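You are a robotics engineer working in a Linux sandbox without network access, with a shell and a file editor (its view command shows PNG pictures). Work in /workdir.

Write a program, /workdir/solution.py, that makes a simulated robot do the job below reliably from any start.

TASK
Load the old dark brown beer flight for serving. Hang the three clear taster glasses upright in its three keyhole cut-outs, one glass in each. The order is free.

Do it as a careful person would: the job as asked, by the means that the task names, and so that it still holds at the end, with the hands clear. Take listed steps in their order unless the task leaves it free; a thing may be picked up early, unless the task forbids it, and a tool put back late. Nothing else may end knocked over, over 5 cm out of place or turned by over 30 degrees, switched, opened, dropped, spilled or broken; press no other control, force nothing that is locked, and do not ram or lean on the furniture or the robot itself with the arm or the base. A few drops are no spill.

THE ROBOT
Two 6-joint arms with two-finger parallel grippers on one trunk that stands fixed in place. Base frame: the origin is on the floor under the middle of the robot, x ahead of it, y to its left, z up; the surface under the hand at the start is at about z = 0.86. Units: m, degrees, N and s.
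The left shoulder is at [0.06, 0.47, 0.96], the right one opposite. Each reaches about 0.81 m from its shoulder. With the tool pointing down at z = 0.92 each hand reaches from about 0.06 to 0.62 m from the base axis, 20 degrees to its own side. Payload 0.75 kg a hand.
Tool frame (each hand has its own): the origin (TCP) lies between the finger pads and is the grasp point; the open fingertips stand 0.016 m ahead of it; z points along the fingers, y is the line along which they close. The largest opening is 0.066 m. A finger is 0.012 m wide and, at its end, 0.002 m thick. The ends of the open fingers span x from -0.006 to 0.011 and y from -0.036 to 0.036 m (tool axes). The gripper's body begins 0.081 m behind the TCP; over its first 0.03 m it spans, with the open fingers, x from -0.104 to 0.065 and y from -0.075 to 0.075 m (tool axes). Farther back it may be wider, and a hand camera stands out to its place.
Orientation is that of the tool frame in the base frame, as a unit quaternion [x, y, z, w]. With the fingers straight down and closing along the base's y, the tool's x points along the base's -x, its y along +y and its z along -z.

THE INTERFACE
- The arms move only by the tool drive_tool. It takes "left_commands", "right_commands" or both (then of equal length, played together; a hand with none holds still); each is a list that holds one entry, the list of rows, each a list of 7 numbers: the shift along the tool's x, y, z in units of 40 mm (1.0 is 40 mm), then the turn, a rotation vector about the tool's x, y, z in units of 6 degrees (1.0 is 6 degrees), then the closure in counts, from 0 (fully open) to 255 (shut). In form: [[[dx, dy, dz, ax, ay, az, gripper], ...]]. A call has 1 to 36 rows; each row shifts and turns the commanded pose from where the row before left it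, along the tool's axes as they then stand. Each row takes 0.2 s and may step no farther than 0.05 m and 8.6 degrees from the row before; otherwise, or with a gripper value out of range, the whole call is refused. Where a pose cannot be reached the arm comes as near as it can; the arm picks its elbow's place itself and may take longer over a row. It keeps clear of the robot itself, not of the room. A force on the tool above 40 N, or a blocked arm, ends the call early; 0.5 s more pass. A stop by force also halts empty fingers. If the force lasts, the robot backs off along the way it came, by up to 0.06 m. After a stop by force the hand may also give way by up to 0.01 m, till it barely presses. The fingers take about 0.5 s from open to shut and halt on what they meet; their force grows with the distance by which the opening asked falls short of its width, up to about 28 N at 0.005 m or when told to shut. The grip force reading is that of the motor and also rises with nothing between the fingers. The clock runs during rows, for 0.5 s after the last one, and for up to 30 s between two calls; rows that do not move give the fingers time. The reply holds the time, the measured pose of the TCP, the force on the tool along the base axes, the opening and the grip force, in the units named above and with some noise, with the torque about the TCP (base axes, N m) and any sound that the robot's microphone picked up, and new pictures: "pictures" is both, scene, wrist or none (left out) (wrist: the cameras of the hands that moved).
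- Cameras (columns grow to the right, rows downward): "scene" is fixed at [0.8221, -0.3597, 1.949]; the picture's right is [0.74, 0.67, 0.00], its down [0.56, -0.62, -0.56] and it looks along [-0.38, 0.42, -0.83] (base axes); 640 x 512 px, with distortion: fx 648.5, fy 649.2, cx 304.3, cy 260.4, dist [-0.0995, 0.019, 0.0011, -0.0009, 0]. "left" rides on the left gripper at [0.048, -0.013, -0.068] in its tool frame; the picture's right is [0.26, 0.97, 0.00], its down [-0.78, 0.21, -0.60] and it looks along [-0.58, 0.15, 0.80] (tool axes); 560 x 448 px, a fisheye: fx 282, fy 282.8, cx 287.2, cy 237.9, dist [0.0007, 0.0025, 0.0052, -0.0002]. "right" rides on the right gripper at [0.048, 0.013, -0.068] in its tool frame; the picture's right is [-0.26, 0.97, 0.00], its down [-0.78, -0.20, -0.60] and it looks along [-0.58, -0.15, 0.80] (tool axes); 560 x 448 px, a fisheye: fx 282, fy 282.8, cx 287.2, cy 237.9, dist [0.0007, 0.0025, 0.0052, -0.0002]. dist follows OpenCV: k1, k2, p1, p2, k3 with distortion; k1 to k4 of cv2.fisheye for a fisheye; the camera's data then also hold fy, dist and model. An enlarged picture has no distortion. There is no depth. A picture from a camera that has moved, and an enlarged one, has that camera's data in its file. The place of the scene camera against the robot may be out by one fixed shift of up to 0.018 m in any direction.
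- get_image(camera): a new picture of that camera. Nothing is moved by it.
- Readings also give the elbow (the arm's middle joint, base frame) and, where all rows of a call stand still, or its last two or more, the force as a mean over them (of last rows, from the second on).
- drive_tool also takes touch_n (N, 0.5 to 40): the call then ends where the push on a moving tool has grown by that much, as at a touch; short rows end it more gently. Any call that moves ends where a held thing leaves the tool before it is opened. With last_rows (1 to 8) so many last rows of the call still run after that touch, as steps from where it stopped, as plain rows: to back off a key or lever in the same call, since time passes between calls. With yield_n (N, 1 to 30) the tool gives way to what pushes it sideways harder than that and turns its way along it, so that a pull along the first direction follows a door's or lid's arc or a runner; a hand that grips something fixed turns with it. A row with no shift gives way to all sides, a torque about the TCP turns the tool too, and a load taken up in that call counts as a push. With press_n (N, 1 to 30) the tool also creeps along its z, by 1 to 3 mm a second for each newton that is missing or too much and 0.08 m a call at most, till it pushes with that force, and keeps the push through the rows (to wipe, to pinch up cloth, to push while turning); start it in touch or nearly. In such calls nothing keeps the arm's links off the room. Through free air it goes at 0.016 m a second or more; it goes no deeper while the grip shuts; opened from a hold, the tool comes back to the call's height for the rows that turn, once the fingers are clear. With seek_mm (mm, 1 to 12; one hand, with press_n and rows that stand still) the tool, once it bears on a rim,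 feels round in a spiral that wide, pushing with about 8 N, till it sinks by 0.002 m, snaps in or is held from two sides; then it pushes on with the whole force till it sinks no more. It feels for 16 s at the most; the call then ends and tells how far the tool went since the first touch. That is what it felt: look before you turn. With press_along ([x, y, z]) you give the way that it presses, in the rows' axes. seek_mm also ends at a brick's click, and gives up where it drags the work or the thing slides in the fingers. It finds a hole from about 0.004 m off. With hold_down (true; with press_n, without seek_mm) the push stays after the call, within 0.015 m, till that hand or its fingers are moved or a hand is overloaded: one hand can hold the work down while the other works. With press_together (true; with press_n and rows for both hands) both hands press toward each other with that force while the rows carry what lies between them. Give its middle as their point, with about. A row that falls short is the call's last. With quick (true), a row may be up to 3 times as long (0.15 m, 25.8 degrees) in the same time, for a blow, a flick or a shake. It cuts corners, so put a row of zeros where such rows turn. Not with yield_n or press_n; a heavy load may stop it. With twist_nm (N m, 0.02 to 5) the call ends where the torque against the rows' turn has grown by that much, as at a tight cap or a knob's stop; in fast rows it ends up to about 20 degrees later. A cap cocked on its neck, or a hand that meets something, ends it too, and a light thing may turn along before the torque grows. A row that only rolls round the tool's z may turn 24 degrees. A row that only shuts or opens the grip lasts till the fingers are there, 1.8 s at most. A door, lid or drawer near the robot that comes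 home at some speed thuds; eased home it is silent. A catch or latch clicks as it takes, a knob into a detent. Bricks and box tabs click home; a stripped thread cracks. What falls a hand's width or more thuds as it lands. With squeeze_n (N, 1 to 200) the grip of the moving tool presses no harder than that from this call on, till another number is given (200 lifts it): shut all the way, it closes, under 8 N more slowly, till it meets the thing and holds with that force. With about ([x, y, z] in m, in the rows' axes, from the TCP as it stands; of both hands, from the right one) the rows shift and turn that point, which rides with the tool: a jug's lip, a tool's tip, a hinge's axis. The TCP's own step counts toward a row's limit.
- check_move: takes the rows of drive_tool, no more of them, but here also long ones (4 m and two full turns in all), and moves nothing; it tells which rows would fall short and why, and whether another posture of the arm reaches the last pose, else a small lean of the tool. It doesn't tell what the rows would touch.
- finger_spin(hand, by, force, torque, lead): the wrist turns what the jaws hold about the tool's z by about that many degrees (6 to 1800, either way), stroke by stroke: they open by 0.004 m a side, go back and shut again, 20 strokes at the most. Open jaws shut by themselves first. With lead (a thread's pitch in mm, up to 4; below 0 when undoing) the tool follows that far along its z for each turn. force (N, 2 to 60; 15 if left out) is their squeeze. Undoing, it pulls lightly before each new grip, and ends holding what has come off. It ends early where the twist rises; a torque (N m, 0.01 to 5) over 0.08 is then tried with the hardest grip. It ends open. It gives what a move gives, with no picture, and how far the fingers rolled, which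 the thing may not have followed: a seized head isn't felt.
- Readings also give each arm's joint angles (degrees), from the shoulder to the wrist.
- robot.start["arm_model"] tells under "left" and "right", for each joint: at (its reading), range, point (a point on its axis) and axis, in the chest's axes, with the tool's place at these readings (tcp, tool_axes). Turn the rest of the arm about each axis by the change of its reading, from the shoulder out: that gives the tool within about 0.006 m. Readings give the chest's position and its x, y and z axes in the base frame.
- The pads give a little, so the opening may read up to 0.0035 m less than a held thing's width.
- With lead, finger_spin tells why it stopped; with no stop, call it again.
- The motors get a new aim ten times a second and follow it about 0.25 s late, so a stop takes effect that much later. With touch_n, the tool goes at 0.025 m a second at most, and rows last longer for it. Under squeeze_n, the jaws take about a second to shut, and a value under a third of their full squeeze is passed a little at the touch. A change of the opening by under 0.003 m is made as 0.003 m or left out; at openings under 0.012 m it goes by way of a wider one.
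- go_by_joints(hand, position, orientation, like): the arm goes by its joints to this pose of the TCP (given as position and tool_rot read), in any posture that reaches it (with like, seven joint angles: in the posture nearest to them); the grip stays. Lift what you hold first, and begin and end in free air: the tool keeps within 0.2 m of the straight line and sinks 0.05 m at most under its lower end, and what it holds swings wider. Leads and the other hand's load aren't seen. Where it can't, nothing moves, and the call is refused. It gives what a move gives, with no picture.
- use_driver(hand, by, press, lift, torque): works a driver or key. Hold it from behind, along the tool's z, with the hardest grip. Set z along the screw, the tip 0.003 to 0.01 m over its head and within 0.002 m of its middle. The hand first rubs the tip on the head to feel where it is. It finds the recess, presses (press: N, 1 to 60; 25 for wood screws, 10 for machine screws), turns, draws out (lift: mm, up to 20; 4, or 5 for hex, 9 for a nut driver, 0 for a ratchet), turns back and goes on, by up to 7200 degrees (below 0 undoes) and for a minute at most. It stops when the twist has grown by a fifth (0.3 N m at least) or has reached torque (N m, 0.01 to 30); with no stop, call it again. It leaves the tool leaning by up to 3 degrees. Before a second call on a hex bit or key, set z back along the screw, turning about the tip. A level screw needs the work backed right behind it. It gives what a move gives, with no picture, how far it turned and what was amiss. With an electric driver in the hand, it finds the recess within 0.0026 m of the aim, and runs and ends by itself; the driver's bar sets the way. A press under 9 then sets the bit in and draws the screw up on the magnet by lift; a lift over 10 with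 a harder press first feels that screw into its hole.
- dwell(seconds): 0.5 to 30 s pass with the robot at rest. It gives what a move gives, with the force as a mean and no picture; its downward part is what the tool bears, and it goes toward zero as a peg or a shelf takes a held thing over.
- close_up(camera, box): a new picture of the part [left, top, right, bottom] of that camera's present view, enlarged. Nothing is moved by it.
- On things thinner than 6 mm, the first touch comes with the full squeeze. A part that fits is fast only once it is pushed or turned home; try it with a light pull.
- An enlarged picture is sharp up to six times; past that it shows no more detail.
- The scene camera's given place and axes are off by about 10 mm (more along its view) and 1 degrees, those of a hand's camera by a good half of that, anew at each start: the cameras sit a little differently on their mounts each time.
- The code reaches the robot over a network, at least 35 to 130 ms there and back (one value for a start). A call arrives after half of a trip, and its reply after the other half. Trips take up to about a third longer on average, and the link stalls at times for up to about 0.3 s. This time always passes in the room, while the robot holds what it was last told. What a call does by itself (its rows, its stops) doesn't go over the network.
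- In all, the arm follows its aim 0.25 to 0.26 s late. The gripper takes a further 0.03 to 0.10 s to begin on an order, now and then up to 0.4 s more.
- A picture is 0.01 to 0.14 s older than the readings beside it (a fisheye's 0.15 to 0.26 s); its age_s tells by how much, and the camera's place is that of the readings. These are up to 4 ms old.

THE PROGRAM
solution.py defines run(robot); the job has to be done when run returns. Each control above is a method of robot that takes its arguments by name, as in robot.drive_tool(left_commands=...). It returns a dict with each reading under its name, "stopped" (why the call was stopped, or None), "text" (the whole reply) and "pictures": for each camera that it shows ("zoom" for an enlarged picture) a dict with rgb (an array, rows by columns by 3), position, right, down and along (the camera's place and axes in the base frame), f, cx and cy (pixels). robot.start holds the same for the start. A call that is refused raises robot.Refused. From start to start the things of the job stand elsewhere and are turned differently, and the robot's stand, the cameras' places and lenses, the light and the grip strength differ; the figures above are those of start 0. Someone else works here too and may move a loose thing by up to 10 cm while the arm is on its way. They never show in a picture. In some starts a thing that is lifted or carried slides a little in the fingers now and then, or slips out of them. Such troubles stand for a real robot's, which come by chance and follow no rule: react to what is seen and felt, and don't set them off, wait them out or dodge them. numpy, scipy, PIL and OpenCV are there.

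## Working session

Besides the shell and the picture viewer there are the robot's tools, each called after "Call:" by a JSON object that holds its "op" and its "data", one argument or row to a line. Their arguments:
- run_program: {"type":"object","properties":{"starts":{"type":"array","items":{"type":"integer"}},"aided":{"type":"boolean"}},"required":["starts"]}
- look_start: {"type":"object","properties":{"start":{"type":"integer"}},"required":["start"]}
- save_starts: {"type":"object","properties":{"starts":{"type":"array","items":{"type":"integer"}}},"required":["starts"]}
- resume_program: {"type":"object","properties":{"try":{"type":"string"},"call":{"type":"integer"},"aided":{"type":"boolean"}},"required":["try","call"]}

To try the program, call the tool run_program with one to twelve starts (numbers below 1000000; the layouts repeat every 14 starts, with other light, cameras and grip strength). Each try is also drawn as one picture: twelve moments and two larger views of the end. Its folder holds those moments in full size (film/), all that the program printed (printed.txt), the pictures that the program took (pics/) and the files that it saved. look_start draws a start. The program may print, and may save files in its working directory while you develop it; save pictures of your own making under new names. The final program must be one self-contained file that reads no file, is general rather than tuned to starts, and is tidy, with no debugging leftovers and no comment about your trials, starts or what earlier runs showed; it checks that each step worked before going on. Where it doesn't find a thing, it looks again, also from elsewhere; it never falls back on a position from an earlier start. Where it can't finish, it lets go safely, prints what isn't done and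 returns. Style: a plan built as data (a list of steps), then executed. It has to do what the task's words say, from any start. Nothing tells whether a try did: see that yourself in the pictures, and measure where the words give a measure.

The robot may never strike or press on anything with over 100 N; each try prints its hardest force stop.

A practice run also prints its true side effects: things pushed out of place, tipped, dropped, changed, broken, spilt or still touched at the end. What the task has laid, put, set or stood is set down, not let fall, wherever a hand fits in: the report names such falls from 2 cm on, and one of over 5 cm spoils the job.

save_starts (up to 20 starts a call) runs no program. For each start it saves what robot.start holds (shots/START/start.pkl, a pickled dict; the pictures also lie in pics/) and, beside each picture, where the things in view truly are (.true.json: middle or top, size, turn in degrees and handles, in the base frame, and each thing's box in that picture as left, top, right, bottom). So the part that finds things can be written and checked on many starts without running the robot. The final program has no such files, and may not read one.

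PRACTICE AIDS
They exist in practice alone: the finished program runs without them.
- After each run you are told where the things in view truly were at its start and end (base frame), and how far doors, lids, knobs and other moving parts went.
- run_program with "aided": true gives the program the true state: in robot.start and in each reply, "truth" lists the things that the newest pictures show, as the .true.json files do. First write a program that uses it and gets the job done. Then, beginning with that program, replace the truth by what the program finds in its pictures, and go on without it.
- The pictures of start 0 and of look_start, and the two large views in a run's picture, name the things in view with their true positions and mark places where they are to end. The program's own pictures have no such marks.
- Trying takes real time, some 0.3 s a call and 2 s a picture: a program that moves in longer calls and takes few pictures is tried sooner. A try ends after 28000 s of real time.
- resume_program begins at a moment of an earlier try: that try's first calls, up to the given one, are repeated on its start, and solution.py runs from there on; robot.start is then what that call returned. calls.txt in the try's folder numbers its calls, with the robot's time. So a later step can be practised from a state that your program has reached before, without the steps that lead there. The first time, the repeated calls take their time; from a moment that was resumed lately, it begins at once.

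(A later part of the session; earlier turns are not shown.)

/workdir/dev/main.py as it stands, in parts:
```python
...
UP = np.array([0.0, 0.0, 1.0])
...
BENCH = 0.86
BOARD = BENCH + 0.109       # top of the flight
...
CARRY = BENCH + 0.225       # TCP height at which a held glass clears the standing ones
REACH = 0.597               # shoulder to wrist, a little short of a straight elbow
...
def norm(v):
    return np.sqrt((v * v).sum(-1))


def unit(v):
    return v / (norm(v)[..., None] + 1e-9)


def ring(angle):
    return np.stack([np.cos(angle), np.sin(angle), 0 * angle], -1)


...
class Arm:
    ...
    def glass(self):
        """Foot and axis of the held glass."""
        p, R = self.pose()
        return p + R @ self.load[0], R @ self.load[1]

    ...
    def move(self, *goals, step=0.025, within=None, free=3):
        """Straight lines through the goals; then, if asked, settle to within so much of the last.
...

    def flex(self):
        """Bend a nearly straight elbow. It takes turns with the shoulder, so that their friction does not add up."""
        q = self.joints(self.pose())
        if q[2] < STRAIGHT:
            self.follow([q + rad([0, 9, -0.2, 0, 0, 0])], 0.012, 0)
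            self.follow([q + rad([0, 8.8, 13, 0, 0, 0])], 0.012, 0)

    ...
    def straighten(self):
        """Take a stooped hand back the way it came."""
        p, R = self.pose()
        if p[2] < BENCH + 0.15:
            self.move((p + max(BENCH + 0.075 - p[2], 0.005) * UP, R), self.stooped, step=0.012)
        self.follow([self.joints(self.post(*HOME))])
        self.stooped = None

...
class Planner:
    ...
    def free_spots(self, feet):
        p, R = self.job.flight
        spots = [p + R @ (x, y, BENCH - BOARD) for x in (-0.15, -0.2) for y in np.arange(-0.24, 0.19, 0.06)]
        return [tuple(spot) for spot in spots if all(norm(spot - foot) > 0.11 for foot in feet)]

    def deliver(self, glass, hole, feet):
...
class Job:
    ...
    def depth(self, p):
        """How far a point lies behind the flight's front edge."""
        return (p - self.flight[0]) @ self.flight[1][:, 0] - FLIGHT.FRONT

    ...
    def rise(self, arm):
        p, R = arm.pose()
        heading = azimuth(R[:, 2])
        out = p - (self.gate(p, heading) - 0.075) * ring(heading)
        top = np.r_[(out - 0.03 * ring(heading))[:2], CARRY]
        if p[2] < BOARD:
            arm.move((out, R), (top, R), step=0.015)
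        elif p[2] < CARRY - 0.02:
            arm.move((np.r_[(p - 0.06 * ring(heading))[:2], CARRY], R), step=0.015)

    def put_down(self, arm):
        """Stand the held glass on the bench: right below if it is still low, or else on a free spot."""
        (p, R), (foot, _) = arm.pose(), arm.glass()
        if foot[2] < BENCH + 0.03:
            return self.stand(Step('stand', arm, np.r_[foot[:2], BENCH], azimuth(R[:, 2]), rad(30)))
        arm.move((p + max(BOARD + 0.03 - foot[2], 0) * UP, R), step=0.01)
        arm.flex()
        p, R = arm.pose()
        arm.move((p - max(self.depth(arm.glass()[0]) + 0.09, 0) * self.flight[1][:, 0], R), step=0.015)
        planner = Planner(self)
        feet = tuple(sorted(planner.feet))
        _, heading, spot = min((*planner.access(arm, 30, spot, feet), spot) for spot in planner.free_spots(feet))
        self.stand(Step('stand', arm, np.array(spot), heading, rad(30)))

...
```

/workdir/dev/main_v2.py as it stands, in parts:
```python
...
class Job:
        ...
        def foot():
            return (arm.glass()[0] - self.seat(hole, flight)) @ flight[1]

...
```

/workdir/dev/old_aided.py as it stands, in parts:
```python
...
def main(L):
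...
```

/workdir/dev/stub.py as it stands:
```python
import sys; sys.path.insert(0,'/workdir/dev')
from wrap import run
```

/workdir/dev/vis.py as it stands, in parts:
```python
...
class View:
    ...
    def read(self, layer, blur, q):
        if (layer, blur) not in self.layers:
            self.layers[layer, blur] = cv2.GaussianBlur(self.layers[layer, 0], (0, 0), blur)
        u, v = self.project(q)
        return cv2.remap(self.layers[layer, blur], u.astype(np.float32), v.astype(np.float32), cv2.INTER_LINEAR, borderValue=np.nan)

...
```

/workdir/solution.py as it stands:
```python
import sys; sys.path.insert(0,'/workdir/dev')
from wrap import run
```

```bash
cd /workdir; cp dev/main_v11.py solution.py; rm dev/KNOCK; grep -n -A32 "^PLAN" runs/039_start57/log.txt | cut -c1-220 | head -50; echo ------; grep -A45 -m1 "^PLAN" runs/039_start58/log.txt | cut -c1-220
```

```text
27:PLAN 0.3s [544. 157. 969.] shift [ 5.2  2.7 12.3] mounts [array([-1. , -2.7,  0.3]), array([-1.8, -1.8, -1. ])]
28-     pick_up left [ 320. -144.  888.] -175 30 24 0.0
29-     stand left [391. 334. 860.] -7 30
30-STEP pick_up left #41
31-  #44 t=138.0 pick_up/see_glass rGlass s=0.49 d=[ 12.5 -20.1 -13.8] tilt=[-56.  -1.] E=[  7.3 -12.6  -8.9] true=[0.333, -0.147, 0.887] 83
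32-     move left calls=1 miss=[ 0.1  0.2 -3.9] w=0.0659 J=[-18.0, 67.9, -97.5] F=[-11.3, 27.5, -4.8]
33-  #46 t=140.9 pick_up/see_glass rGlass s=0.46 d=[-5.1  8.9  9.8] tilt=[-56.7  -4.9] E=[ 1.6 -7.3 -3.9] true=[0.333, -0.147, 0.887] 83
34-     move left calls=1 miss=[ 1.3  0.  -0.2] w=0.0659 J=[-21.1, 67.4, -90.7] F=[-8.9, 29.5, -3.7]
35-  #48 t=143.4 pick_up/see_glass rGlass s=0.51 d=[1.5 2.7 5.2] tilt=[-56.8  -4.6] E=[ 3.  -4.3  0.6] true=[0.333, -0.147, 0.887] 83
36-     move left calls=2 miss=[-0.8  0.1 -2.5] w=0.0659 J=[-21.4, 65.8, -90.1] F=[3.5, -9.2, -5.6]
37-  #51 t=146.3 pick_up/see_glass rGlass s=0.54 d=[-0.2  0.2 -0.9] tilt=[-56.8  -4.4] E=[ 2.8 -4.   0.3] true=[0.333, -0.147, 0.887] 83
38-     move left calls=1 miss=[-0.4  1.5 -1.5] w=0.0659 J=[-21.6, 66.3, -89.8] F=[-9.3, 32.5, -0.4]
39-  #53 t=149.0 grip/see_glass rGlass s=0.55 d=[-0.8  1.   1.4] tilt=[-56.8  -4.8] E=[ 1.9 -3.3  0.8] true=[0.333, -0.147, 0.887] 83
40-  #55 t=151.4 grip/see_load rGlass s=0.53 d=[ 0.4 -0.1 -0.8] tilt=[-56.7  -5.1] E=[ 2.3 -3.3  0.6] true=[0.333, -0.148, 0.887] 83 w=[0.0544, 0.0659]
41-#55 Looking again, because the left arm cannot reach that far.
42-  #56 t=151.4 clear_hands/see_load rGlass s=0.52 d=[ 0.3 -0.2 -0.5] tilt=[-56.7  -5.1] E=[ 2.4 -3.4  0.6] true=[0.333, -0.148, 0.887] 83 w=[0.0544, 0.0659]
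43-#56 Looking again, because the left arm cannot reach that far.
44-  #57 t=151.4 clear_hands/see_load rGlass s=0.54 d=[-0.1 -0.1 -0.2] tilt=[-56.7  -5.1] E=[ 2.2 -3.4  0.6] true=[0.333, -0.148, 0.887] 83 w=[0.0544, 0.0659]
45-#57 Looking again, because the left arm cannot reach that far.
46-  #58 t=151.4 clear_hands/see_load rGlass s=0.54 d=[ 0.1 -0.  -0.1] tilt=[-56.7  -5.1] E=[ 2.3 -3.4  0.6] true=[0.333, -0.148, 0.887] 83 w=[0.0544, 0.0659]
47-#58 Looking again, because the left arm cannot reach that far.
48-  #59 t=151.4 clear_hands/see_load rGlass s=0.54 d=[ 0.  -0.1  0. ] tilt=[-56.7  -5.1] E=[ 2.3 -3.4  0.6] true=[0.333, -0.148, 0.887] 83 w=[0.0544, 0.0659]
49-#59 Looking again, because the left arm cannot reach that far.
50-  #60 t=151.4 clear_hands/see_load rGlass s=0.54 d=[ 0.1 -0.1 -0.4] tilt=[-56.7  -5.1] E=[ 2.4 -3.5  0.5] true=[0.333, -0.148, 0.887] 83 w=[0.0544, 0.0659]
51-#60 Looking again, because the left arm cannot reach that far.
52-  #61 t=151.4 clear_hands/see_load rGlass s=0.53 d=[0.1 0.  0. ] tilt=[-56.7  -5. ] E=[ 2.4 -3.4  0.6] true=[0.333, -0.148, 0.887] 83 w=[0.0544, 0.0659]
53-#61 Looking again, because the left arm cannot reach that far.
54-  #62 t=151.4 clear_hands/see_load rGlass s=0.53 d=[-0. -0. -0.] tilt=[-56.7  -5. ] E=[ 2.3 -3.4  0.5] true=[0.333, -0.148, 0.887] 83 w=[0.0544, 0.0659]
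55-#62 Looking again, because the left arm cannot reach that far.
56-  #63 t=151.4 clear_hands/see_load rGlass s=0.54 d=[ 0.1 -0.1  0.1] tilt=[-56.7  -4.9] E=[ 2.5 -3.4  0.6] true=[0.333, -0.148, 0.887] 83 w=[0.0544, 0.0659]
57-#63 Looking again, because the left arm cannot reach that far.
58-  #64 t=151.4 clear_hands/see_load rGlass s=0.54 d=[-0.2  0.3  0.5] tilt=[-56.7  -5.3] E=[ 2.2 -3.3  0.7] true=[0.333, -0.148, 0.887] 83 w=[0.0544, 0.0659]
59-#64 Looking again, because the left arm cannot reach that far.
------
PLAN 0.2s [549.  44. 969.] shift [13.9 28.7 17.6] mounts [array([1.3, 1. , 2.4]), array([-0. ,  0.9, -4.2])]
     pick_up left [362.   4. 888.] 3 20 -12 0.09
     stand left [396. -73. 860.] -43 20
STEP pick_up left #43
  #46 t=142.2 pick_up/see_glass rGlass s=0.51 d=[ 9.9 -1.4 -6.1] tilt=[57.1  2. ] E=[ 7.6 -7.6 -8. ] true=[0.357, 0.009, 0.887] 83
     move left calls=1 miss=[ 0.3  1.5 -0.1] w=0.066 J=[24.0, 57.1, 35.6] F=[-12.1, 14.9, -4.3]
  #48 t=145.9 pick_up/see_glass rGlass s=0.41 d=[-6.2  3.3  6. ] tilt=[56.9  2.8] E=[ 1.2 -3.6 -0.6] true=[0.357, 0.009, 0.887] 83
     move left calls=1 miss=[ 1.3 -0.1 -2. ] w=0.066 J=[18.4, 80.3, 48.1] F=[-16.5, 20.7, -5.4]
  #50 t=148.8 pick_up/see_glass rGlass s=0.43 d=[-2.1 -0.2  1.7] tilt=[57.   2.8] E=[-0.8 -3.8  0.3] true=[0.357, 0.009, 0.887] 83
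     move left calls=1 miss=[ 0.7  1.5 -1.7] w=0.066 J=[18.1, 78.7, 47.8] F=[4.5, -4.4, 7.3]
  #52 t=150.9 pick_up/see_glass rGlass s=0.48 d=[-0.9 -0.3 -0.9] tilt=[56.9  2.9] E=[-1.8 -4.   0.4] true=[0.357, 0.009, 0.887] 83
     move left calls=1 miss=[-0.5 -0.4 -2.4] w=0.066 J=[18.7, 75.4, 46.9] F=[2.4, -2.3, 5.3]
  #54 t=153.8 grip/see_glass rGlass s=0.54 d=[ 1.3  0.1 -0.1] tilt=[56.9  2.9] E=[-0.5 -4.   0.5] true=[0.357, 0.009, 0.887] 83
     move left calls=4 miss=[ 0.1  0.5 -0.4] w=0.066 J=[18.4, 76.3, 46.7] F=[9.8, -12.3, -4.9]
  #59 t=159.1 grip/see_glass rGlass s=0.55 d=[0.3 0.  1.1] tilt=[56.9  2.8] E=[-0.1 -4.   1.1] true=[0.357, 0.009, 0.887] 83
  #61 t=161.7 grip/see_load rGlass s=0.51 d=[-0.   0.2 -0.4] tilt=[56.9  3.3] E=[-0.  -3.5  1.1] true=[0.357, 0.01, 0.887] 83 w=[0.0549, 0.066]
  #62 LINE stopped in row 17 (left hand): the held thing left the tool; the commanded pose is now the measured one
#62 Looking again, because the left arm was stopped: stopped in row 17 (left hand): the held thing left the tool; the commanded pose is now the measured one.
  #63 t=167.0 clear_hands/see_load rGlass s=0.20 d=[ 9.4 13.  -7.9] tilt=[55.8  4.3] E=[-46.   23.5  83.2] true=[0.367, 0.064, 0.913] 0 w=[0.0221, 0.066]
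#63 Looking again, because the glass is no longer in the fingers.
  #68 t=181.4 survey/find_flight Flight s=0.68 d=[-2.8 -4.  -0.7] tilt=[0.1 0.2]
  #68 t=181.4 survey/find_glasses Glass s=0.59 d=[-4.6  2.7 -8.3] tilt=[0.7 0.6] E=[ 0.3 -4.  -8.8] true=[0.418, 0.3, 0.913] 0
  #68 t=181.4 survey/find_glasses Glass s=0.59 d=[-7.4 -1.5  4.3] tilt=[1.3 0.4] E=[-9.6 -6.1  3.8] true=[0.403, -0.218, 0.913] 0
  #68 t=181.4 survey/find_glasses Glass s=0.59 d=[-7.2  5.2 -7.7] tilt=[0.8 0.5] E=[ 0.5 -4.3 -8.2] true=[0.418, 0.3, 0.913] 0
  #68 t=181.4 survey/find_glasses Glass s=0.59 d=[1.6 0.2 2.5] tilt=[1.1 0.4] E=[-10.4  -6.5   2. ] true=[0.403, -0.218, 0.913] 0
  #68 t=181.4 survey/find_glasses Glass s=0.51 d=[-7.4  2.1 -9.9] tilt=[0.6 0.1] E=[ -8.8  -1.8 -10.4] true=[0.367, 0.064, 0.913] 0
  #68 t=181.4 survey/find_glasses Glass s=0.38 d=[-49.4   4.7  21. ] tilt=[ 1.6 -0. ] E=[165.   75.7  20.5] true=[0.367, 0.064, 0.913] 0
  #68 t=181.4 survey/find_glasses Glass s=0.39 d=[-2.5 -0.4 -5.3] tilt=[27.9 49.6] E=[ 17.1  17.  -31.1] true=[0.418, 0.3, 0.913] 0
  #68 t=181.4 survey/find_glasses Glass s=0.48 d=[ -0.5   0.5 -18.4] tilt=[ -2.3 -56.9] E=[110.4 150.3 -44.6] true=[0.403, -0.218, 0.913] 0
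  #69 t=181.4 judge/sharpen Glass s=0.66 d=[ 8.2  2.1 18. ] tilt=[1.3 1.1] E=[-1.4 -3.4 17.5] true=[0.403, -0.218, 0.913] 0
  #69 t=181.4 judge/sharpen Glass s=0.30 d=[  9.8  -3.2 -18.4] tilt=[-54.5 -17. ] E=[-29.6 -18.4 -45.6] true=[0.403, -0.218, 0.913] 0
  #70 t=181.4 judge/sharpen Glass s=0.68 d=[ 1.5 -1.  -2.5] tilt=[0.7 0.1] E=[ 2.  -5.7 -3.1] true=[0.418, 0.3, 0.913] 0
  #70 t=181.4 judge/sharpen Glass s=0.33 d=[ 7.   5.1 -4.1] tilt=[28.6 49.2] E=[ 24.7  21.8 -29.8] true=[0.418, 0.3, 0.913] 0
  #71 t=181.4 judge/sharpen Glass s=0.61 d=[ 7.7 -1.9  3.4] tilt=[ 0.4 -0. ] E=[-1.3 -3.8  2.9] true=[0.367, 0.064, 0.913] 0
  #71 t=181.4 judge/sharpen Glass s=0.31 d=[  0.9  -2.3 -28.4] tilt=[-55.3  13.5] E=[-29.6   4.6 -54.5] true=[0.367, 0.064, 0.913] 0
PLAN 1.3s [549.  44. 969.] shift [13.9 28.7 17.6] mounts [array([1.3, 1. , 2.4]), array([-0. ,  0.9, -4.2])]
     fetch left [365.  60. 860.] -38 30
     hang left 1 -20 30
     fetch right [ 400. -222.  860.] 21 30
     hang right 2 20 30
     fetch left [419. 294. 860.] -17 30
     hang left 0 -13 30
     check left 0 -13 30
     check left 1 -2 30
     check right 2 20 30
STEP fetch left #71
```

View /workdir/runs/039_start58/film.png

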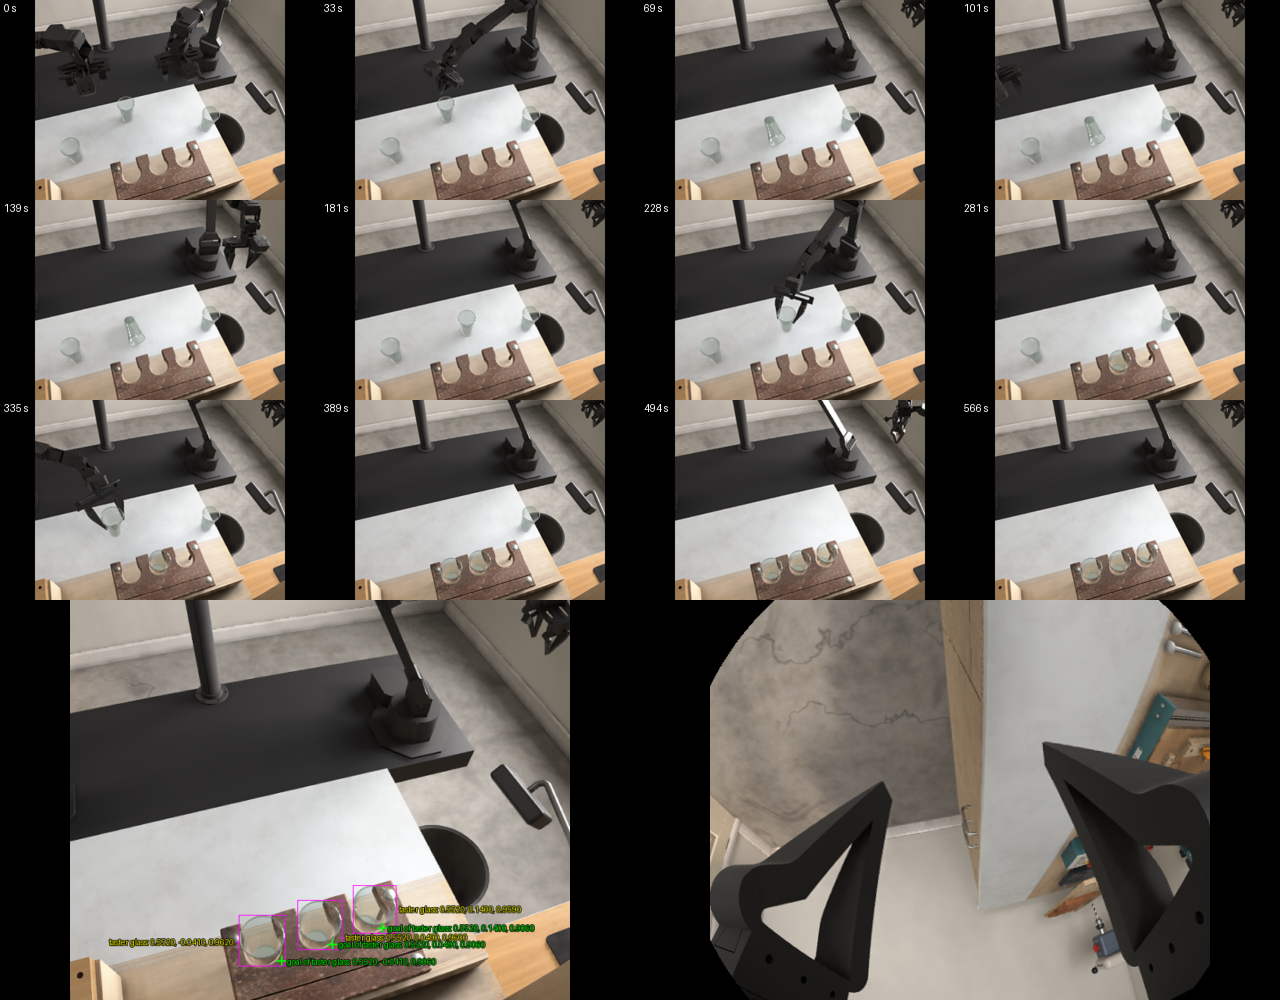

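```bash
cd /workdir; python - <<'E'
s=open('dev/main.py').read()
def rep(old,new):
    global s
    assert s.count(old)==1,old
    s=s.replace(old,new)
rep('''    def flex(self):
''','''    def retreat(self, *goals, step):
        """A move that need not be exact: a goal out of reach is drawn toward the shoulder."""
        wrists = map(self.wrist, goals)
        self.move(*[(p - max(norm(w) - REACH, 0) * unit(w), R) for (p, R), w in zip(goals, wrists)], step=step)

    def flex(self):
''')
rep("self.move((p + max(BENCH + 0.075 - p[2], 0.005) * UP, R), self.stooped, step=0.012)","self.retreat((p + max(BENCH + 0.075 - p[2], 0.005) * UP, R), self.stooped, step=0.012)")
rep("arm.move((out, R), (top, R), step=0.015)","arm.retreat((out, R), (top, R), step=0.015)")
rep("arm.move((np.r_[(p - 0.06 * ring(heading))[:2], CARRY], R), step=0.015)","arm.retreat((np.r_[(p - 0.06 * ring(heading))[:2], CARRY], R), step=0.015)")
rep("arm.move((p + max(BOARD + 0.03 - foot[2], 0) * UP, R), step=0.01)","arm.retreat((p + max(BOARD + 0.03 - foot[2], 0) * UP, R), step=0.01)")
rep("arm.move((p - max(self.depth(arm.glass()[0]) + 0.09, 0) * self.flight[1][:, 0], R), step=0.015)","arm.retreat((p - max(self.depth(arm.glass()[0]) + 0.09, 0) * self.flight[1][:, 0], R), step=0.015)")
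rep('''        return [tuple(spot) for spot in spots if all(norm(spot - foot) > 0.11 for foot in feet)]
''','''        room = [min([0.11, *(norm(spot - foot) for foot in feet)]) for spot in spots]
        return [tuple(spot) for spot, free in zip(spots, room) if free == max(room)]
''')
open('dev/main.py','w').write(s)
E
awk 'length>120' dev/main.py; python -m pyflakes dev/main.py 2>/dev/null; cp dev/main.py dev/main_v15.py; touch dev/KNOCK; cp dev/stub.py solution.py
```

```text
(no output)
```

Call:
{"op": "run_program", "data": {
  "starts": [57,60,61,63,64,66,67,68],
  "aided": true
}}

```text
start 57: the program ran to its end; ended at 653 s after 302 calls; force stops 0; side effects: none; picture: runs/040_start57/film.png
truly, at the start (base frame, m): taster glass middle [0.35, 0.194, 0.913], turned -177.0 degrees; old beer flight first keyhole top [0.552, 0.24, 0.906], turned -90.0 degrees; taster glass middle [0.414, -0.008, 0.913], turned 177.0 degrees; old beer flight second keyhole top [0.552, 0.15, 0.906], turned -90.0 degrees; taster glass middle [0.406, -0.144, 0.913], turned -101.0 degrees; old beer flight third keyhole top [0.551, 0.06, 0.906], turned -90.0 degrees; grimy carriage bolt middle [0.527, 0.285, 0.917], turned -90.0 degrees; old beer flight middle [0.583, 0.15, 0.959], turned -90.0 degrees; small-headed carriage bolt middle [0.525, 0.017, 0.917], turned -90.0 degrees; grimy carriage bolt middle [0.643, 0.283, 0.917], turned -90.0 degrees; top tool drawer middle [0.402, 0.119, 0.713], slid to 0.0 (shut 0.0, open 0.36); grimy carriage bolt middle [0.641, 0.025, 0.917], turned -90.0 degrees; oak flight board middle [0.58, -0.35, 0.975], turned -90.0 degrees; first toolbox latch middle [0.756, 0.212, 0.958], turned to -0.0 degrees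 (shut 0.0, open 80.0); assembly cradle middle [0.58, -0.35, 0.912], turned -90.0 degrees
truly, at the end (base frame, m): taster glass middle [0.551, 0.24, 0.96], turned -154.0 degrees; old beer flight first keyhole top [0.552, 0.24, 0.906], turned -90.0 degrees; taster glass middle [0.551, 0.15, 0.963], turned -143.0 degrees; old beer flight second keyhole top [0.551, 0.15, 0.906], turned -90.0 degrees; taster glass middle [0.55, 0.06, 0.963], turned -163.0 degrees; old beer flight third keyhole top [0.551, 0.06, 0.906], turned -90.0 degrees
truly, parts that move: top tool drawer slides from 0 (shut) to 360 (open) mm: 0 at the start, 0 to 0 on the way, 0 at the end; first toolbox latch turns from 0 (shut) to 80 (open) degrees: -0 at the start, -0 to -0 on the way, -0 at the end; top supply drawer slides from 0 (shut) to 360 (open) mm: 0 at the start, 0 to 0 on the way, 0 at the end; second toolbox latch turns from 0 (shut) to 80 (open) degrees: -0 at the start, -0 to -0 on the way, -0 at the end; work light button slides from 0 (shut) to 2 (open) mm: -0 at the start, -0 to -0 on the way, -0 at the end; toolbox handle turns from 0 (shut) to 90 (open) degrees: -0 at the start, -0 to -0 on the way, -0 at the end
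KNOCK [ 0.4 -0.1  0.9] 184
NOW [([0.35, 0.194, 0.913], 0), ([0.414, -0.008, 0.913], 0), ([0.331, -0.138, 0.887], 83)]
STEP pick_up left #39
  #71 LINE stopped in row 8 (left hand): the held thing left the tool; the commanded pose is now the measured one
#71 Looking again, because the left arm was stopped: stopped in row 8 (left hand): the held thing left the tool; the commanded pose is now the measured one.
#72 Looking again, because the glass is no longer in the fingers.
STEP pick_up right #194
#302 Done: a glass hangs in each of the three keyholes.

start 60: the program ran to its end; ended at 527 s after 233 calls; force stops 0; side effects: none; picture: runs/040_start60/film.png
truly, at the start (base frame, m): taster glass middle [0.482, 0.034, 0.913], turned -177.0 degrees; old beer flight first keyhole top [0.652, 0.14, 0.906], turned -90.0 degrees; taster glass middle [0.424, -0.151, 0.913], turned -141.0 degrees; old beer flight second keyhole top [0.652, 0.05, 0.906], turned -90.0 degrees; taster glass middle [0.673, -0.205, 0.913], turned -58.0 degrees; old beer flight third keyhole top [0.651, -0.04, 0.906], turned -90.0 degrees; small-headed carriage bolt middle [0.625, -0.083, 0.917], turned -90.0 degrees; work light button middle [0.56, 0.368, 1.153], slid to -0.0 (shut 0.0, open 0.002); grimy carriage bolt middle [0.627, 0.184, 0.917], turned -90.0 degrees; old beer flight middle [0.683, 0.05, 0.959], turned -90.0 degrees; top tool drawer middle [0.502, 0.019, 0.713], slid to 0.0 (shut 0.0, open 0.36)
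truly, at the end (base frame, m): taster glass middle [0.651, 0.139, 0.963], turned -67.0 degrees; old beer flight first keyhole top [0.652, 0.139, 0.906], turned -90.0 degrees; taster glass middle [0.653, 0.049, 0.963], turned -111.0 degrees; old beer flight second keyhole top [0.652, 0.048, 0.906], turned -90.0 degrees; taster glass middle [0.653, -0.041, 0.963], turned -36.0 degrees; old beer flight third keyhole top [0.652, -0.041, 0.906], turned -90.0 degrees
truly, parts that move: work light button slides from 0 (shut) to 2 (open) mm: -0 at the start, -0 to -0 on the way, -0 at the end; top tool drawer slides from 0 (shut) to 360 (open) mm: 0 at the start, 0 to 0 on the way, 0 at the end; second toolbox latch turns from 0 (shut) to 80 (open) degrees: -0 at the start, -0 to -0 on the way, -0 at the end; first toolbox latch turns from 0 (shut) to 80 (open) degrees: -0 at the start, -0 to -0 on the way, -0 at the end; toolbox handle turns from 0 (shut) to 90 (open) degrees: -0 at the start, -0 to -0 on the way, -0 at the end; top supply drawer slides from 0 (shut) to 360 (open) mm: 0 at the start, 0 to 0 on the way, 0 at the end
KNOCK [ 0.4 -0.2  0.9] 37
NOW [([0.482, 0.034, 0.913], 0), ([0.428, -0.226, 0.913], 0), ([0.673, -0.205, 0.913], 0)]
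#233 Done: a glass hangs in each of the three keyholes.

start 61: the program crashed; ended at 28 s after 6 calls; force stops 1, the hardest at 54 N; side effects: none; picture: runs/040_start61/film.png
truly, at the start (base frame, m): taster glass middle [0.508, 0.336, 0.913], turned -26.0 degrees; old beer flight first keyhole top [0.602, 0.19, 0.906], turned -90.0 degrees; taster glass middle [0.415, 0.034, 0.913], turned 57.0 degrees; old beer flight second keyhole top [0.602, 0.1, 0.906], turned -90.0 degrees; taster glass middle [0.416, -0.205, 0.913], turned 69.0 degrees; old beer flight third keyhole top [0.601, 0.01, 0.906], turned -90.0 degrees; small-headed carriage bolt middle [0.575, -0.033, 0.917], turned -90.0 degrees; old beer flight middle [0.633, 0.1, 0.959], turned -90.0 degrees; top tool drawer middle [0.452, 0.069, 0.713], slid to 0.0 (shut 0.0, open 0.36)
truly, at the end (base frame, m): taster glass middle [0.508, 0.336, 0.913], turned -26.0 degrees; old beer flight first keyhole top [0.602, 0.19, 0.906], turned -90.0 degrees; taster glass middle [0.415, 0.034, 0.913], turned 57.0 degrees; old beer flight second keyhole top [0.602, 0.1, 0.906], turned -90.0 degrees; taster glass middle [0.416, -0.205, 0.913], turned 69.0 degrees; old beer flight third keyhole top [0.601, 0.01, 0.906], turned -90.0 degrees; grimy carriage bolt middle [0.577, 0.234, 0.917], turned -90.0 degrees; grimy carriage bolt middle [0.693, 0.233, 0.917], turned -90.0 degrees; old beer flight middle [0.633, 0.1, 0.959], turned -90.0 degrees; computer power button middle [0.824, 0.56, 1.035], slid to -0.0 (shut 0.0, open 0.002); first toolbox latch middle [0.806, 0.162, 0.958], turned to -0.0 degrees (shut 0.0, open 80.0); small-headed carriage bolt middle [0.575, -0.033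, 0.917], turned -90.0 degrees
truly, parts that move: top tool drawer slides from 0 (shut) to 360 (open) mm: 0 at the start, 0 to 0 on the way, 0 at the end; top supply drawer slides from 0 (shut) to 360 (open) mm: 0 at the start, 0 to 0 on the way, 0 at the end; computer power button slides from 0 (shut) to 2 (open) mm: -0 at the start, -0 to -0 on the way, -0 at the end; first toolbox latch turns from 0 (shut) to 80 (open) degrees: -0 at the start, -0 to -0 on the way, -0 at the end
KNOCK [0.5 0.3 0.9] 218
  #6 LINE stopped in row 36 (left hand): the force on the tool passed its limit at 54 N (the readings are from after the stop); the commanded pose is now the measured one
Traceback (most recent call last):
  File "/workdir/dev/wrap.py", line 82, in run
    if KNOCK: knock(P)
              ~~~~~^^^
  File "/workdir/dev/wrap.py", line 40, in knock
    arm.jaws(255); arm.travel(poses[0]); arm.move(poses[1],step=0.012); arm.move(poses[2],step=0.012); arm.move(poses[3],step=0.012); arm.jaws(0); arm.park()
                   ~~~~~~~~~~^^^^^^^^^^
  File "/workdir/dev/main.py", line 505, in travel
    self.move(*[self.post(*HOME)] * resting, goal, step=0.035)
    ~~~~~~~~~^^^^^^^^^^^^^^^^^^^^^^^^^^^^^^^^^^^^^^^^^^^^^^^^^
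  File "/workdir/dev/wrap.py", line 64, in move
    n=P.n; move0(A,*g,**k)
           ~~~~~^^^^^^^^^^
  File "/workdir/dev/main.py", line 454, in move
    self.follow(path, step, free)
    ~~~~~~~~~~~^^^^^^^^^^^^^^^^^^
  File "/workdir/dev/main.py", line 430, in follow
    taken = self.send(rows + rows[-1:])
  File "/workdir/dev/main.py", line 402, in send
    raise Setback(f"the {self.side} arm was stopped: {reply['stopped']}")
main.Setback: the left arm was stopped: stopped in row 36 (left hand): the force on the tool passed its limit at 54 N (the readings are from after the stop); the commanded pose is now the measured one

start 63: the program ran to its end; ended at 712 s after 324 calls; force stops 0; side effects: none; picture: runs/040_start63/film.png
truly, at the start (base frame, m): taster glass middle [0.44, 0.32, 0.913], turned 103.0 degrees; old beer flight first keyhole top [0.602, 0.19, 0.906], turned -90.0 degrees; taster glass middle [0.405, -0.122, 0.913], turned -68.0 degrees; old beer flight second keyhole top [0.602, 0.1, 0.906], turned -90.0 degrees; taster glass middle [0.526, -0.172, 0.913], turned -44.0 degrees; old beer flight third keyhole top [0.601, 0.01, 0.906], turned -90.0 degrees; grimy carriage bolt middle [0.577, 0.235, 0.917], turned -90.0 degrees; work light button middle [0.51, 0.418, 1.153], slid to -0.0 (shut 0.0, open 0.002); small-headed carriage bolt middle [0.575, -0.033, 0.917], turned -90.0 degrees; old beer flight middle [0.633, 0.1, 0.959], turned -90.0 degrees; top tool drawer middle [0.452, 0.069, 0.713], slid to 0.0 (shut 0.0, open 0.36); grimy carriage bolt middle [0.693, 0.233, 0.917], turned -90.0 degrees; grimy carriage bolt middle [0.691, -0.025, 0.917], turned -90.0 degrees
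truly, at the end (base frame, m): taster glass middle [0.602, 0.191, 0.96], turned 103.0 degrees; old beer flight first keyhole top [0.602, 0.19, 0.906], turned -90.0 degrees; taster glass middle [0.601, 0.1, 0.962], turned -7.0 degrees; old beer flight second keyhole top [0.602, 0.1, 0.906], turned -90.0 degrees; taster glass middle [0.601, 0.01, 0.962], turned 98.0 degrees; old beer flight third keyhole top [0.601, 0.01, 0.906], turned -90.0 degrees
truly, parts that move: work light button slides from 0 (shut) to 2 (open) mm: -0 at the start, -0 to -0 on the way, -0 at the end; top tool drawer slides from 0 (shut) to 360 (open) mm: 0 at the start, 0 to 0 on the way, 0 at the end; top supply drawer slides from 0 (shut) to 360 (open) mm: 0 at the start, 0 to 0 on the way, 0 at the end; second toolbox latch turns from 0 (shut) to 80 (open) degrees: -0 at the start, -0 to -0 on the way, -0 at the end; first toolbox latch turns from 0 (shut) to 80 (open) degrees: -0 at the start, -0 to -0 on the way, -0 at the end; toolbox handle turns from 0 (shut) to 90 (open) degrees: -0 at the start, -0 to -0 on the way, -0 at the end; toolbox lid turns from 0 (shut) to 100 (open) degrees: -0 at the start, -0 to -0 on the way, -0 at the end
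KNOCK [ 0.5 -0.2  0.9] 248
NOW [([0.44, 0.32, 0.913], 0), ([0.405, -0.122, 0.913], 0), ([0.503, -0.243, 0.887], 83)]
STEP pick_up right #53
STEP take right #292
#324 Done: a glass hangs in each of the three keyholes.

start 64: the program ran to its end; ended at 625 s after 292 calls; force stops 0; side effects: none; picture: runs/040_start64/film.png
truly, at the start (base frame, m): taster glass middle [0.364, 0.184, 0.913], turned -37.0 degrees; old beer flight first keyhole top [0.602, 0.19, 0.906], turned -90.0 degrees; taster glass middle [0.338, 0.076, 0.913], turned 121.0 degrees; old beer flight second keyhole top [0.602, 0.1, 0.906], turned -90.0 degrees; taster glass middle [0.382, -0.083, 0.913], turned 75.0 degrees; old beer flight third keyhole top [0.601, 0.01, 0.906], turned -90.0 degrees; grimy carriage bolt middle [0.577, 0.234, 0.917], turned -90.0 degrees; small-headed carriage bolt middle [0.575, -0.033, 0.917], turned -90.0 degrees; old beer flight middle [0.633, 0.1, 0.959], turned -90.0 degrees; top tool drawer middle [0.452, 0.069, 0.713], slid to 0.0 (shut 0.0, open 0.36); grimy carriage bolt middle [0.693, 0.233, 0.917], turned -90.0 degrees; grimy carriage bolt middle [0.691, -0.025, 0.917], turned -90.0 degrees
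truly, at the end (base frame, m): taster glass middle [0.6, 0.19, 0.963], turned 147.0 degrees; old beer flight first keyhole top [0.602, 0.19, 0.906], turned -90.0 degrees; taster glass middle [0.601, 0.1, 0.963], turned -39.0 degrees; old beer flight second keyhole top [0.601, 0.1, 0.906], turned -90.0 degrees; taster glass middle [0.601, 0.01, 0.963], turned -37.0 degrees; old beer flight third keyhole top [0.601, 0.01, 0.906], turned -90.0 degrees
truly, parts that move: top tool drawer slides from 0 (shut) to 360 (open) mm: 0 at the start, 0 to 0 on the way, 0 at the end; top supply drawer slides from 0 (shut) to 360 (open) mm: 0 at the start, 0 to 0 on the way, 0 at the end; second toolbox latch turns from 0 (shut) to 80 (open) degrees: -0 at the start, -0 to -0 on the way, -0 at the end; work light button slides from 0 (shut) to 2 (open) mm: -0 at the start, -0 to -0 on the way, -0 at the end; first toolbox latch turns from 0 (shut) to 80 (open) degrees: -0 at the start, -0 to -0 on the way, -0 at the end; toolbox handle turns from 0 (shut) to 90 (open) degrees: -0 at the start, -0 to -0 on the way, -0 at the end; toolbox lid turns from 0 (shut) to 100 (open) degrees: -0 at the start, -0 to -0 on the way, -0 at the end; middle tool drawer slides from 0 (shut) to 360 (open) mm: 0 at the start, 0 to 0 on the way, 0 at the end
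KNOCK [ 0.4 -0.1  0.9] 57
NOW [([0.364, 0.184, 0.913], 0), ([0.338, 0.076, 0.913], 0), ([0.413, -0.019, 0.887], 83)]
#46 Looking again, because the glass is not where it was.
STEP pick_up left #174
#292 Done: a glass hangs in each of the three keyholes.

start 66: the program ran to its end; ended at 617 s after 278 calls; force stops 0; side effects: none; picture: runs/040_start66/film.png
truly, at the start (base frame, m): taster glass middle [0.353, 0.19, 0.913], turned 137.0 degrees; old beer flight first keyhole top [0.552, 0.19, 0.906], turned -90.0 degrees; taster glass middle [0.42, -0.011, 0.913], turned -17.0 degrees; old beer flight second keyhole top [0.552, 0.1, 0.906], turned -90.0 degrees; taster glass middle [0.491, -0.174, 0.913], turned -162.0 degrees; old beer flight third keyhole top [0.551, 0.01, 0.906], turned -90.0 degrees; grimy carriage bolt middle [0.527, 0.234, 0.917], turned -90.0 degrees; small-headed carriage bolt middle [0.525, -0.033, 0.917], turned -90.0 degrees; old beer flight middle [0.583, 0.1, 0.959], turned -90.0 degrees; grimy carriage bolt middle [0.643, 0.233, 0.917], turned -90.0 degrees; grimy carriage bolt middle [0.641, -0.025, 0.917], turned -90.0 degrees; top tool drawer middle [0.402, 0.069, 0.713], slid to 0.0 (shut 0.0, open 0.36)
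truly, at the end (base frame, m): taster glass middle [0.552, 0.19, 0.962], turned 160.0 degrees; old beer flight first keyhole top [0.552, 0.191, 0.906], turned -90.0 degrees; taster glass middle [0.551, 0.1, 0.962], turned 160.0 degrees; old beer flight second keyhole top [0.551, 0.1, 0.906], turned -90.0 degrees; taster glass middle [0.55, 0.01, 0.963], turned 43.0 degrees; old beer flight third keyhole top [0.55, 0.01, 0.906], turned -90.0 degrees
truly, parts that move: top tool drawer slides from 0 (shut) to 360 (open) mm: 0 at the start, 0 to 0 on the way, 0 at the end; top supply drawer slides from 0 (shut) to 360 (open) mm: 0 at the start, 0 to 0 on the way, 0 at the end; second toolbox latch turns from 0 (shut) to 80 (open) degrees: -0 at the start, -0 to -0 on the way, -0 at the end; toolbox handle turns from 0 (shut) to 90 (open) degrees: -0 at the start, -0 to -0 on the way, -0 at the end; toolbox lid turns from 0 (shut) to 100 (open) degrees: -0 at the start, -0 to -0 on the way, -0 at the end; first toolbox latch turns from 0 (shut) to 80 (open) degrees: -0 at the start, -0 to -0 on the way, -0 at the end; middle tool drawer slides from 0 (shut) to 360 (open) mm: 0 at the start, 0 to 0 on the way, 0 at the end; work light button slides from 0 (shut) to 2 (open) mm: -0 at the start, -0 to -0 on the way, -0 at the end
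KNOCK [ 0.5 -0.2  0.9] 146
NOW [([0.353, 0.19, 0.913], 0), ([0.42, -0.011, 0.913], 0), ([0.453, -0.11, 0.887], 83)]
STEP pick_up right #159
#278 Done: a glass hangs in each of the three keyholes.

start 67: the program ran to its end; ended at 473 s after 258 calls; force stops 0; side effects: glass tipped; picture: runs/040_start67/film.png
truly, at the start (base frame, m): taster glass middle [0.536, 0.385, 0.913], turned 97.0 degrees; old beer flight first keyhole top [0.602, 0.24, 0.906], turned -90.0 degrees; taster glass middle [0.354, 0.069, 0.913], turned 129.0 degrees; old beer flight second keyhole top [0.602, 0.15, 0.906], turned -90.0 degrees; taster glass middle [0.588, -0.054, 0.913], turned -102.0 degrees; work light button middle [0.51, 0.468, 1.153], slid to -0.0 (shut 0.0, open 0.002); grimy carriage bolt middle [0.577, 0.285, 0.917], turned -90.0 degrees; old beer flight middle [0.633, 0.15, 0.959], turned -90.0 degrees; small-headed carriage bolt middle [0.575, 0.017, 0.917], turned -90.0 degrees; oak flight board middle [0.63, -0.35, 0.975], turned -90.0 degrees; new carriage bolt middle [0.59, -0.525, 0.868], turned -90.0 degrees; new carriage bolt middle [0.59, -0.559, 0.868], turned -90.0 degrees; grimy carriage bolt middle [0.693, 0.283, 0.917], turned -90.0 degrees; new carriage bolt middle [0.59, -0.593, 0.868], turned -90.0 degrees; assembly cradle middle [0.63, -0.35, 0.912], turned -90.0 degrees; new carriage bolt middle [0.59, -0.627, 0.868], turned -90.0 degrees
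truly, at the end (base frame, m): taster glass middle [0.6, 0.241, 0.963], turned 88.0 degrees; old beer flight first keyhole top [0.602, 0.241, 0.906], turned -90.0 degrees; taster glass middle [0.428, 0.075, 0.887], turned 99.0 degrees; old beer flight second keyhole top [0.601, 0.15, 0.906], turned -90.0 degrees; taster glass middle [0.6, 0.06, 0.963], turned -40.0 degrees; old beer flight third keyhole top [0.6, 0.06, 0.906], turned -90.0 degrees
truly, parts that move: work light button slides from 0 (shut) to 2 (open) mm: -0 at the start, -0 to -0 on the way, -0 at the end; top supply drawer slides from 0 (shut) to 360 (open) mm: 0 at the start, 0 to 0 on the way, 0 at the end; top tool drawer slides from 0 (shut) to 360 (open) mm: 0 at the start, 0 to 0 on the way, 0 at the end; first toolbox latch turns from 0 (shut) to 80 (open) degrees: -0 at the start, -0 to -0 on the way, -0 at the end; computer power button slides from 0 (shut) to 2 (open) mm: -0 at the start, -0 to -0 on the way, -0 at the end; second toolbox latch turns from 0 (shut) to 80 (open) degrees: -0 at the start, -0 to -0 on the way, -0 at the end; toolbox handle turns from 0 (shut) to 90 (open) degrees: -0 at the start, -0 to -0 on the way, -0 at the end; toolbox lid turns from 0 (shut) to 100 (open) degrees: -0 at the start, -0 to -0 on the way, -0 at the end
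KNOCK [0.4 0.1 0.9] 1
NOW [([0.536, 0.385, 0.913], 0), ([0.428, 0.075, 0.887], 83), ([0.588, -0.054, 0.913], 0)]
#243 Looking again, because no glass was found that an arm can bring to a free keyhole.
#250 Looking again, because no glass was found that an arm can bring to a free keyhole.
#258 Looking again, because no glass was found that an arm can bring to a free keyhole.
#258 Not done: 1 of the three keyholes got no glass.

start 68: the program ran to its end; ended at 558 s after 269 calls; force stops 0; side effects: none; picture: runs/040_start68/film.png
truly, at the start (base frame, m): taster glass middle [0.441, 0.289, 0.913], turned -132.0 degrees; old beer flight first keyhole top [0.552, 0.14, 0.906], turned -90.0 degrees; taster glass middle [0.305, 0.064, 0.913], turned -28.0 degrees; old beer flight second keyhole top [0.552, 0.05, 0.906], turned -90.0 degrees; taster glass middle [0.344, -0.17, 0.913], turned -167.0 degrees; old beer flight third keyhole top [0.551, -0.04, 0.906], turned -90.0 degrees; grimy carriage bolt middle [0.527, 0.185, 0.917], turned -90.0 degrees; small-headed carriage bolt middle [0.525, -0.083, 0.917], turned -90.0 degrees; old beer flight middle [0.583, 0.05, 0.959], turned -90.0 degrees; grimy carriage bolt middle [0.643, 0.183, 0.917], turned -90.0 degrees; grimy carriage bolt middle [0.641, -0.075, 0.917], turned -90.0 degrees
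truly, at the end (base frame, m): taster glass middle [0.55, 0.141, 0.963], turned -138.0 degrees; old beer flight first keyhole top [0.551, 0.141, 0.906], turned -90.0 degrees; taster glass middle [0.55, 0.051, 0.962], turned -71.0 degrees; old beer flight second keyhole top [0.551, 0.051, 0.906], turned -90.0 degrees; taster glass middle [0.549, -0.039, 0.96], turned -156.0 degrees; old beer flight third keyhole top [0.55, -0.039, 0.906], turned -90.0 degrees
truly, parts that move: first toolbox latch turns from 0 (shut) to 80 (open) degrees: -0 at the start, -0 to -0 on the way, -0 at the end; top tool drawer slides from 0 (shut) to 360 (open) mm: 0 at the start, 0 to 0 on the way, 0 at the end; top supply drawer slides from 0 (shut) to 360 (open) mm: 0 at the start, 0 to 0 on the way, 0 at the end; second toolbox latch turns from 0 (shut) to 80 (open) degrees: -0 at the start, -0 to -0 on the way, -0 at the end; toolbox handle turns from 0 (shut) to 90 (open) degrees: -0 at the start, -0 to -0 on the way, -0 at the end; toolbox lid turns from 0 (shut) to 100 (open) degrees: -0 at the start, -0 to -0 on the way, -0 at the end; work light button slides from 0 (shut) to 2 (open) mm: -0 at the start, -0 to -0 on the way, -0 at the end; computer power button slides from 0 (shut) to 2 (open) mm: -0 at the start, -0 to -0 on the way, -0 at the end
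KNOCK [0.3 0.1 0.9] 323
NOW [([0.441, 0.289, 0.913], 0), ([0.362, 0.017, 0.887], 83), ([0.344, -0.17, 0.913], 0)]
STEP pick_up right #43
  #57 LINE stopped in row 12 (right hand): the held thing left the tool; the commanded pose is now the measured one
#57 Looking again, because the right arm was stopped: stopped in row 12 (right hand): the held thing left the tool; the commanded pose is now the measured one.
#58 Looking again, because the glass is no longer in the fingers.
#269 Done: a glass hangs in each of the three keyholes.
```

```bash
cd /workdir; rm -f dev/KNOCK; sed -i 's/if free == max(room)\]/if free >= max(room)]/' dev/main.py; cp dev/main.py dev/main_v15.py; cp dev/main.py solution.py; python -c "import ast;ast.parse(open('solution.py').read())"; grep -n "open(\|pickle\|truth\|import " solution.py; awk 'length>120' solution.py; md5sum solution.py
```

```text
13:import contextlib
14:import functools
15:import itertools
16:from collections import namedtuple
18:import cv2
19:import numpy as np
20:from scipy.spatial.transform import Rotation as Rot
79d3baeb28a569ae6f5834cf4c90de97  solution.py
```

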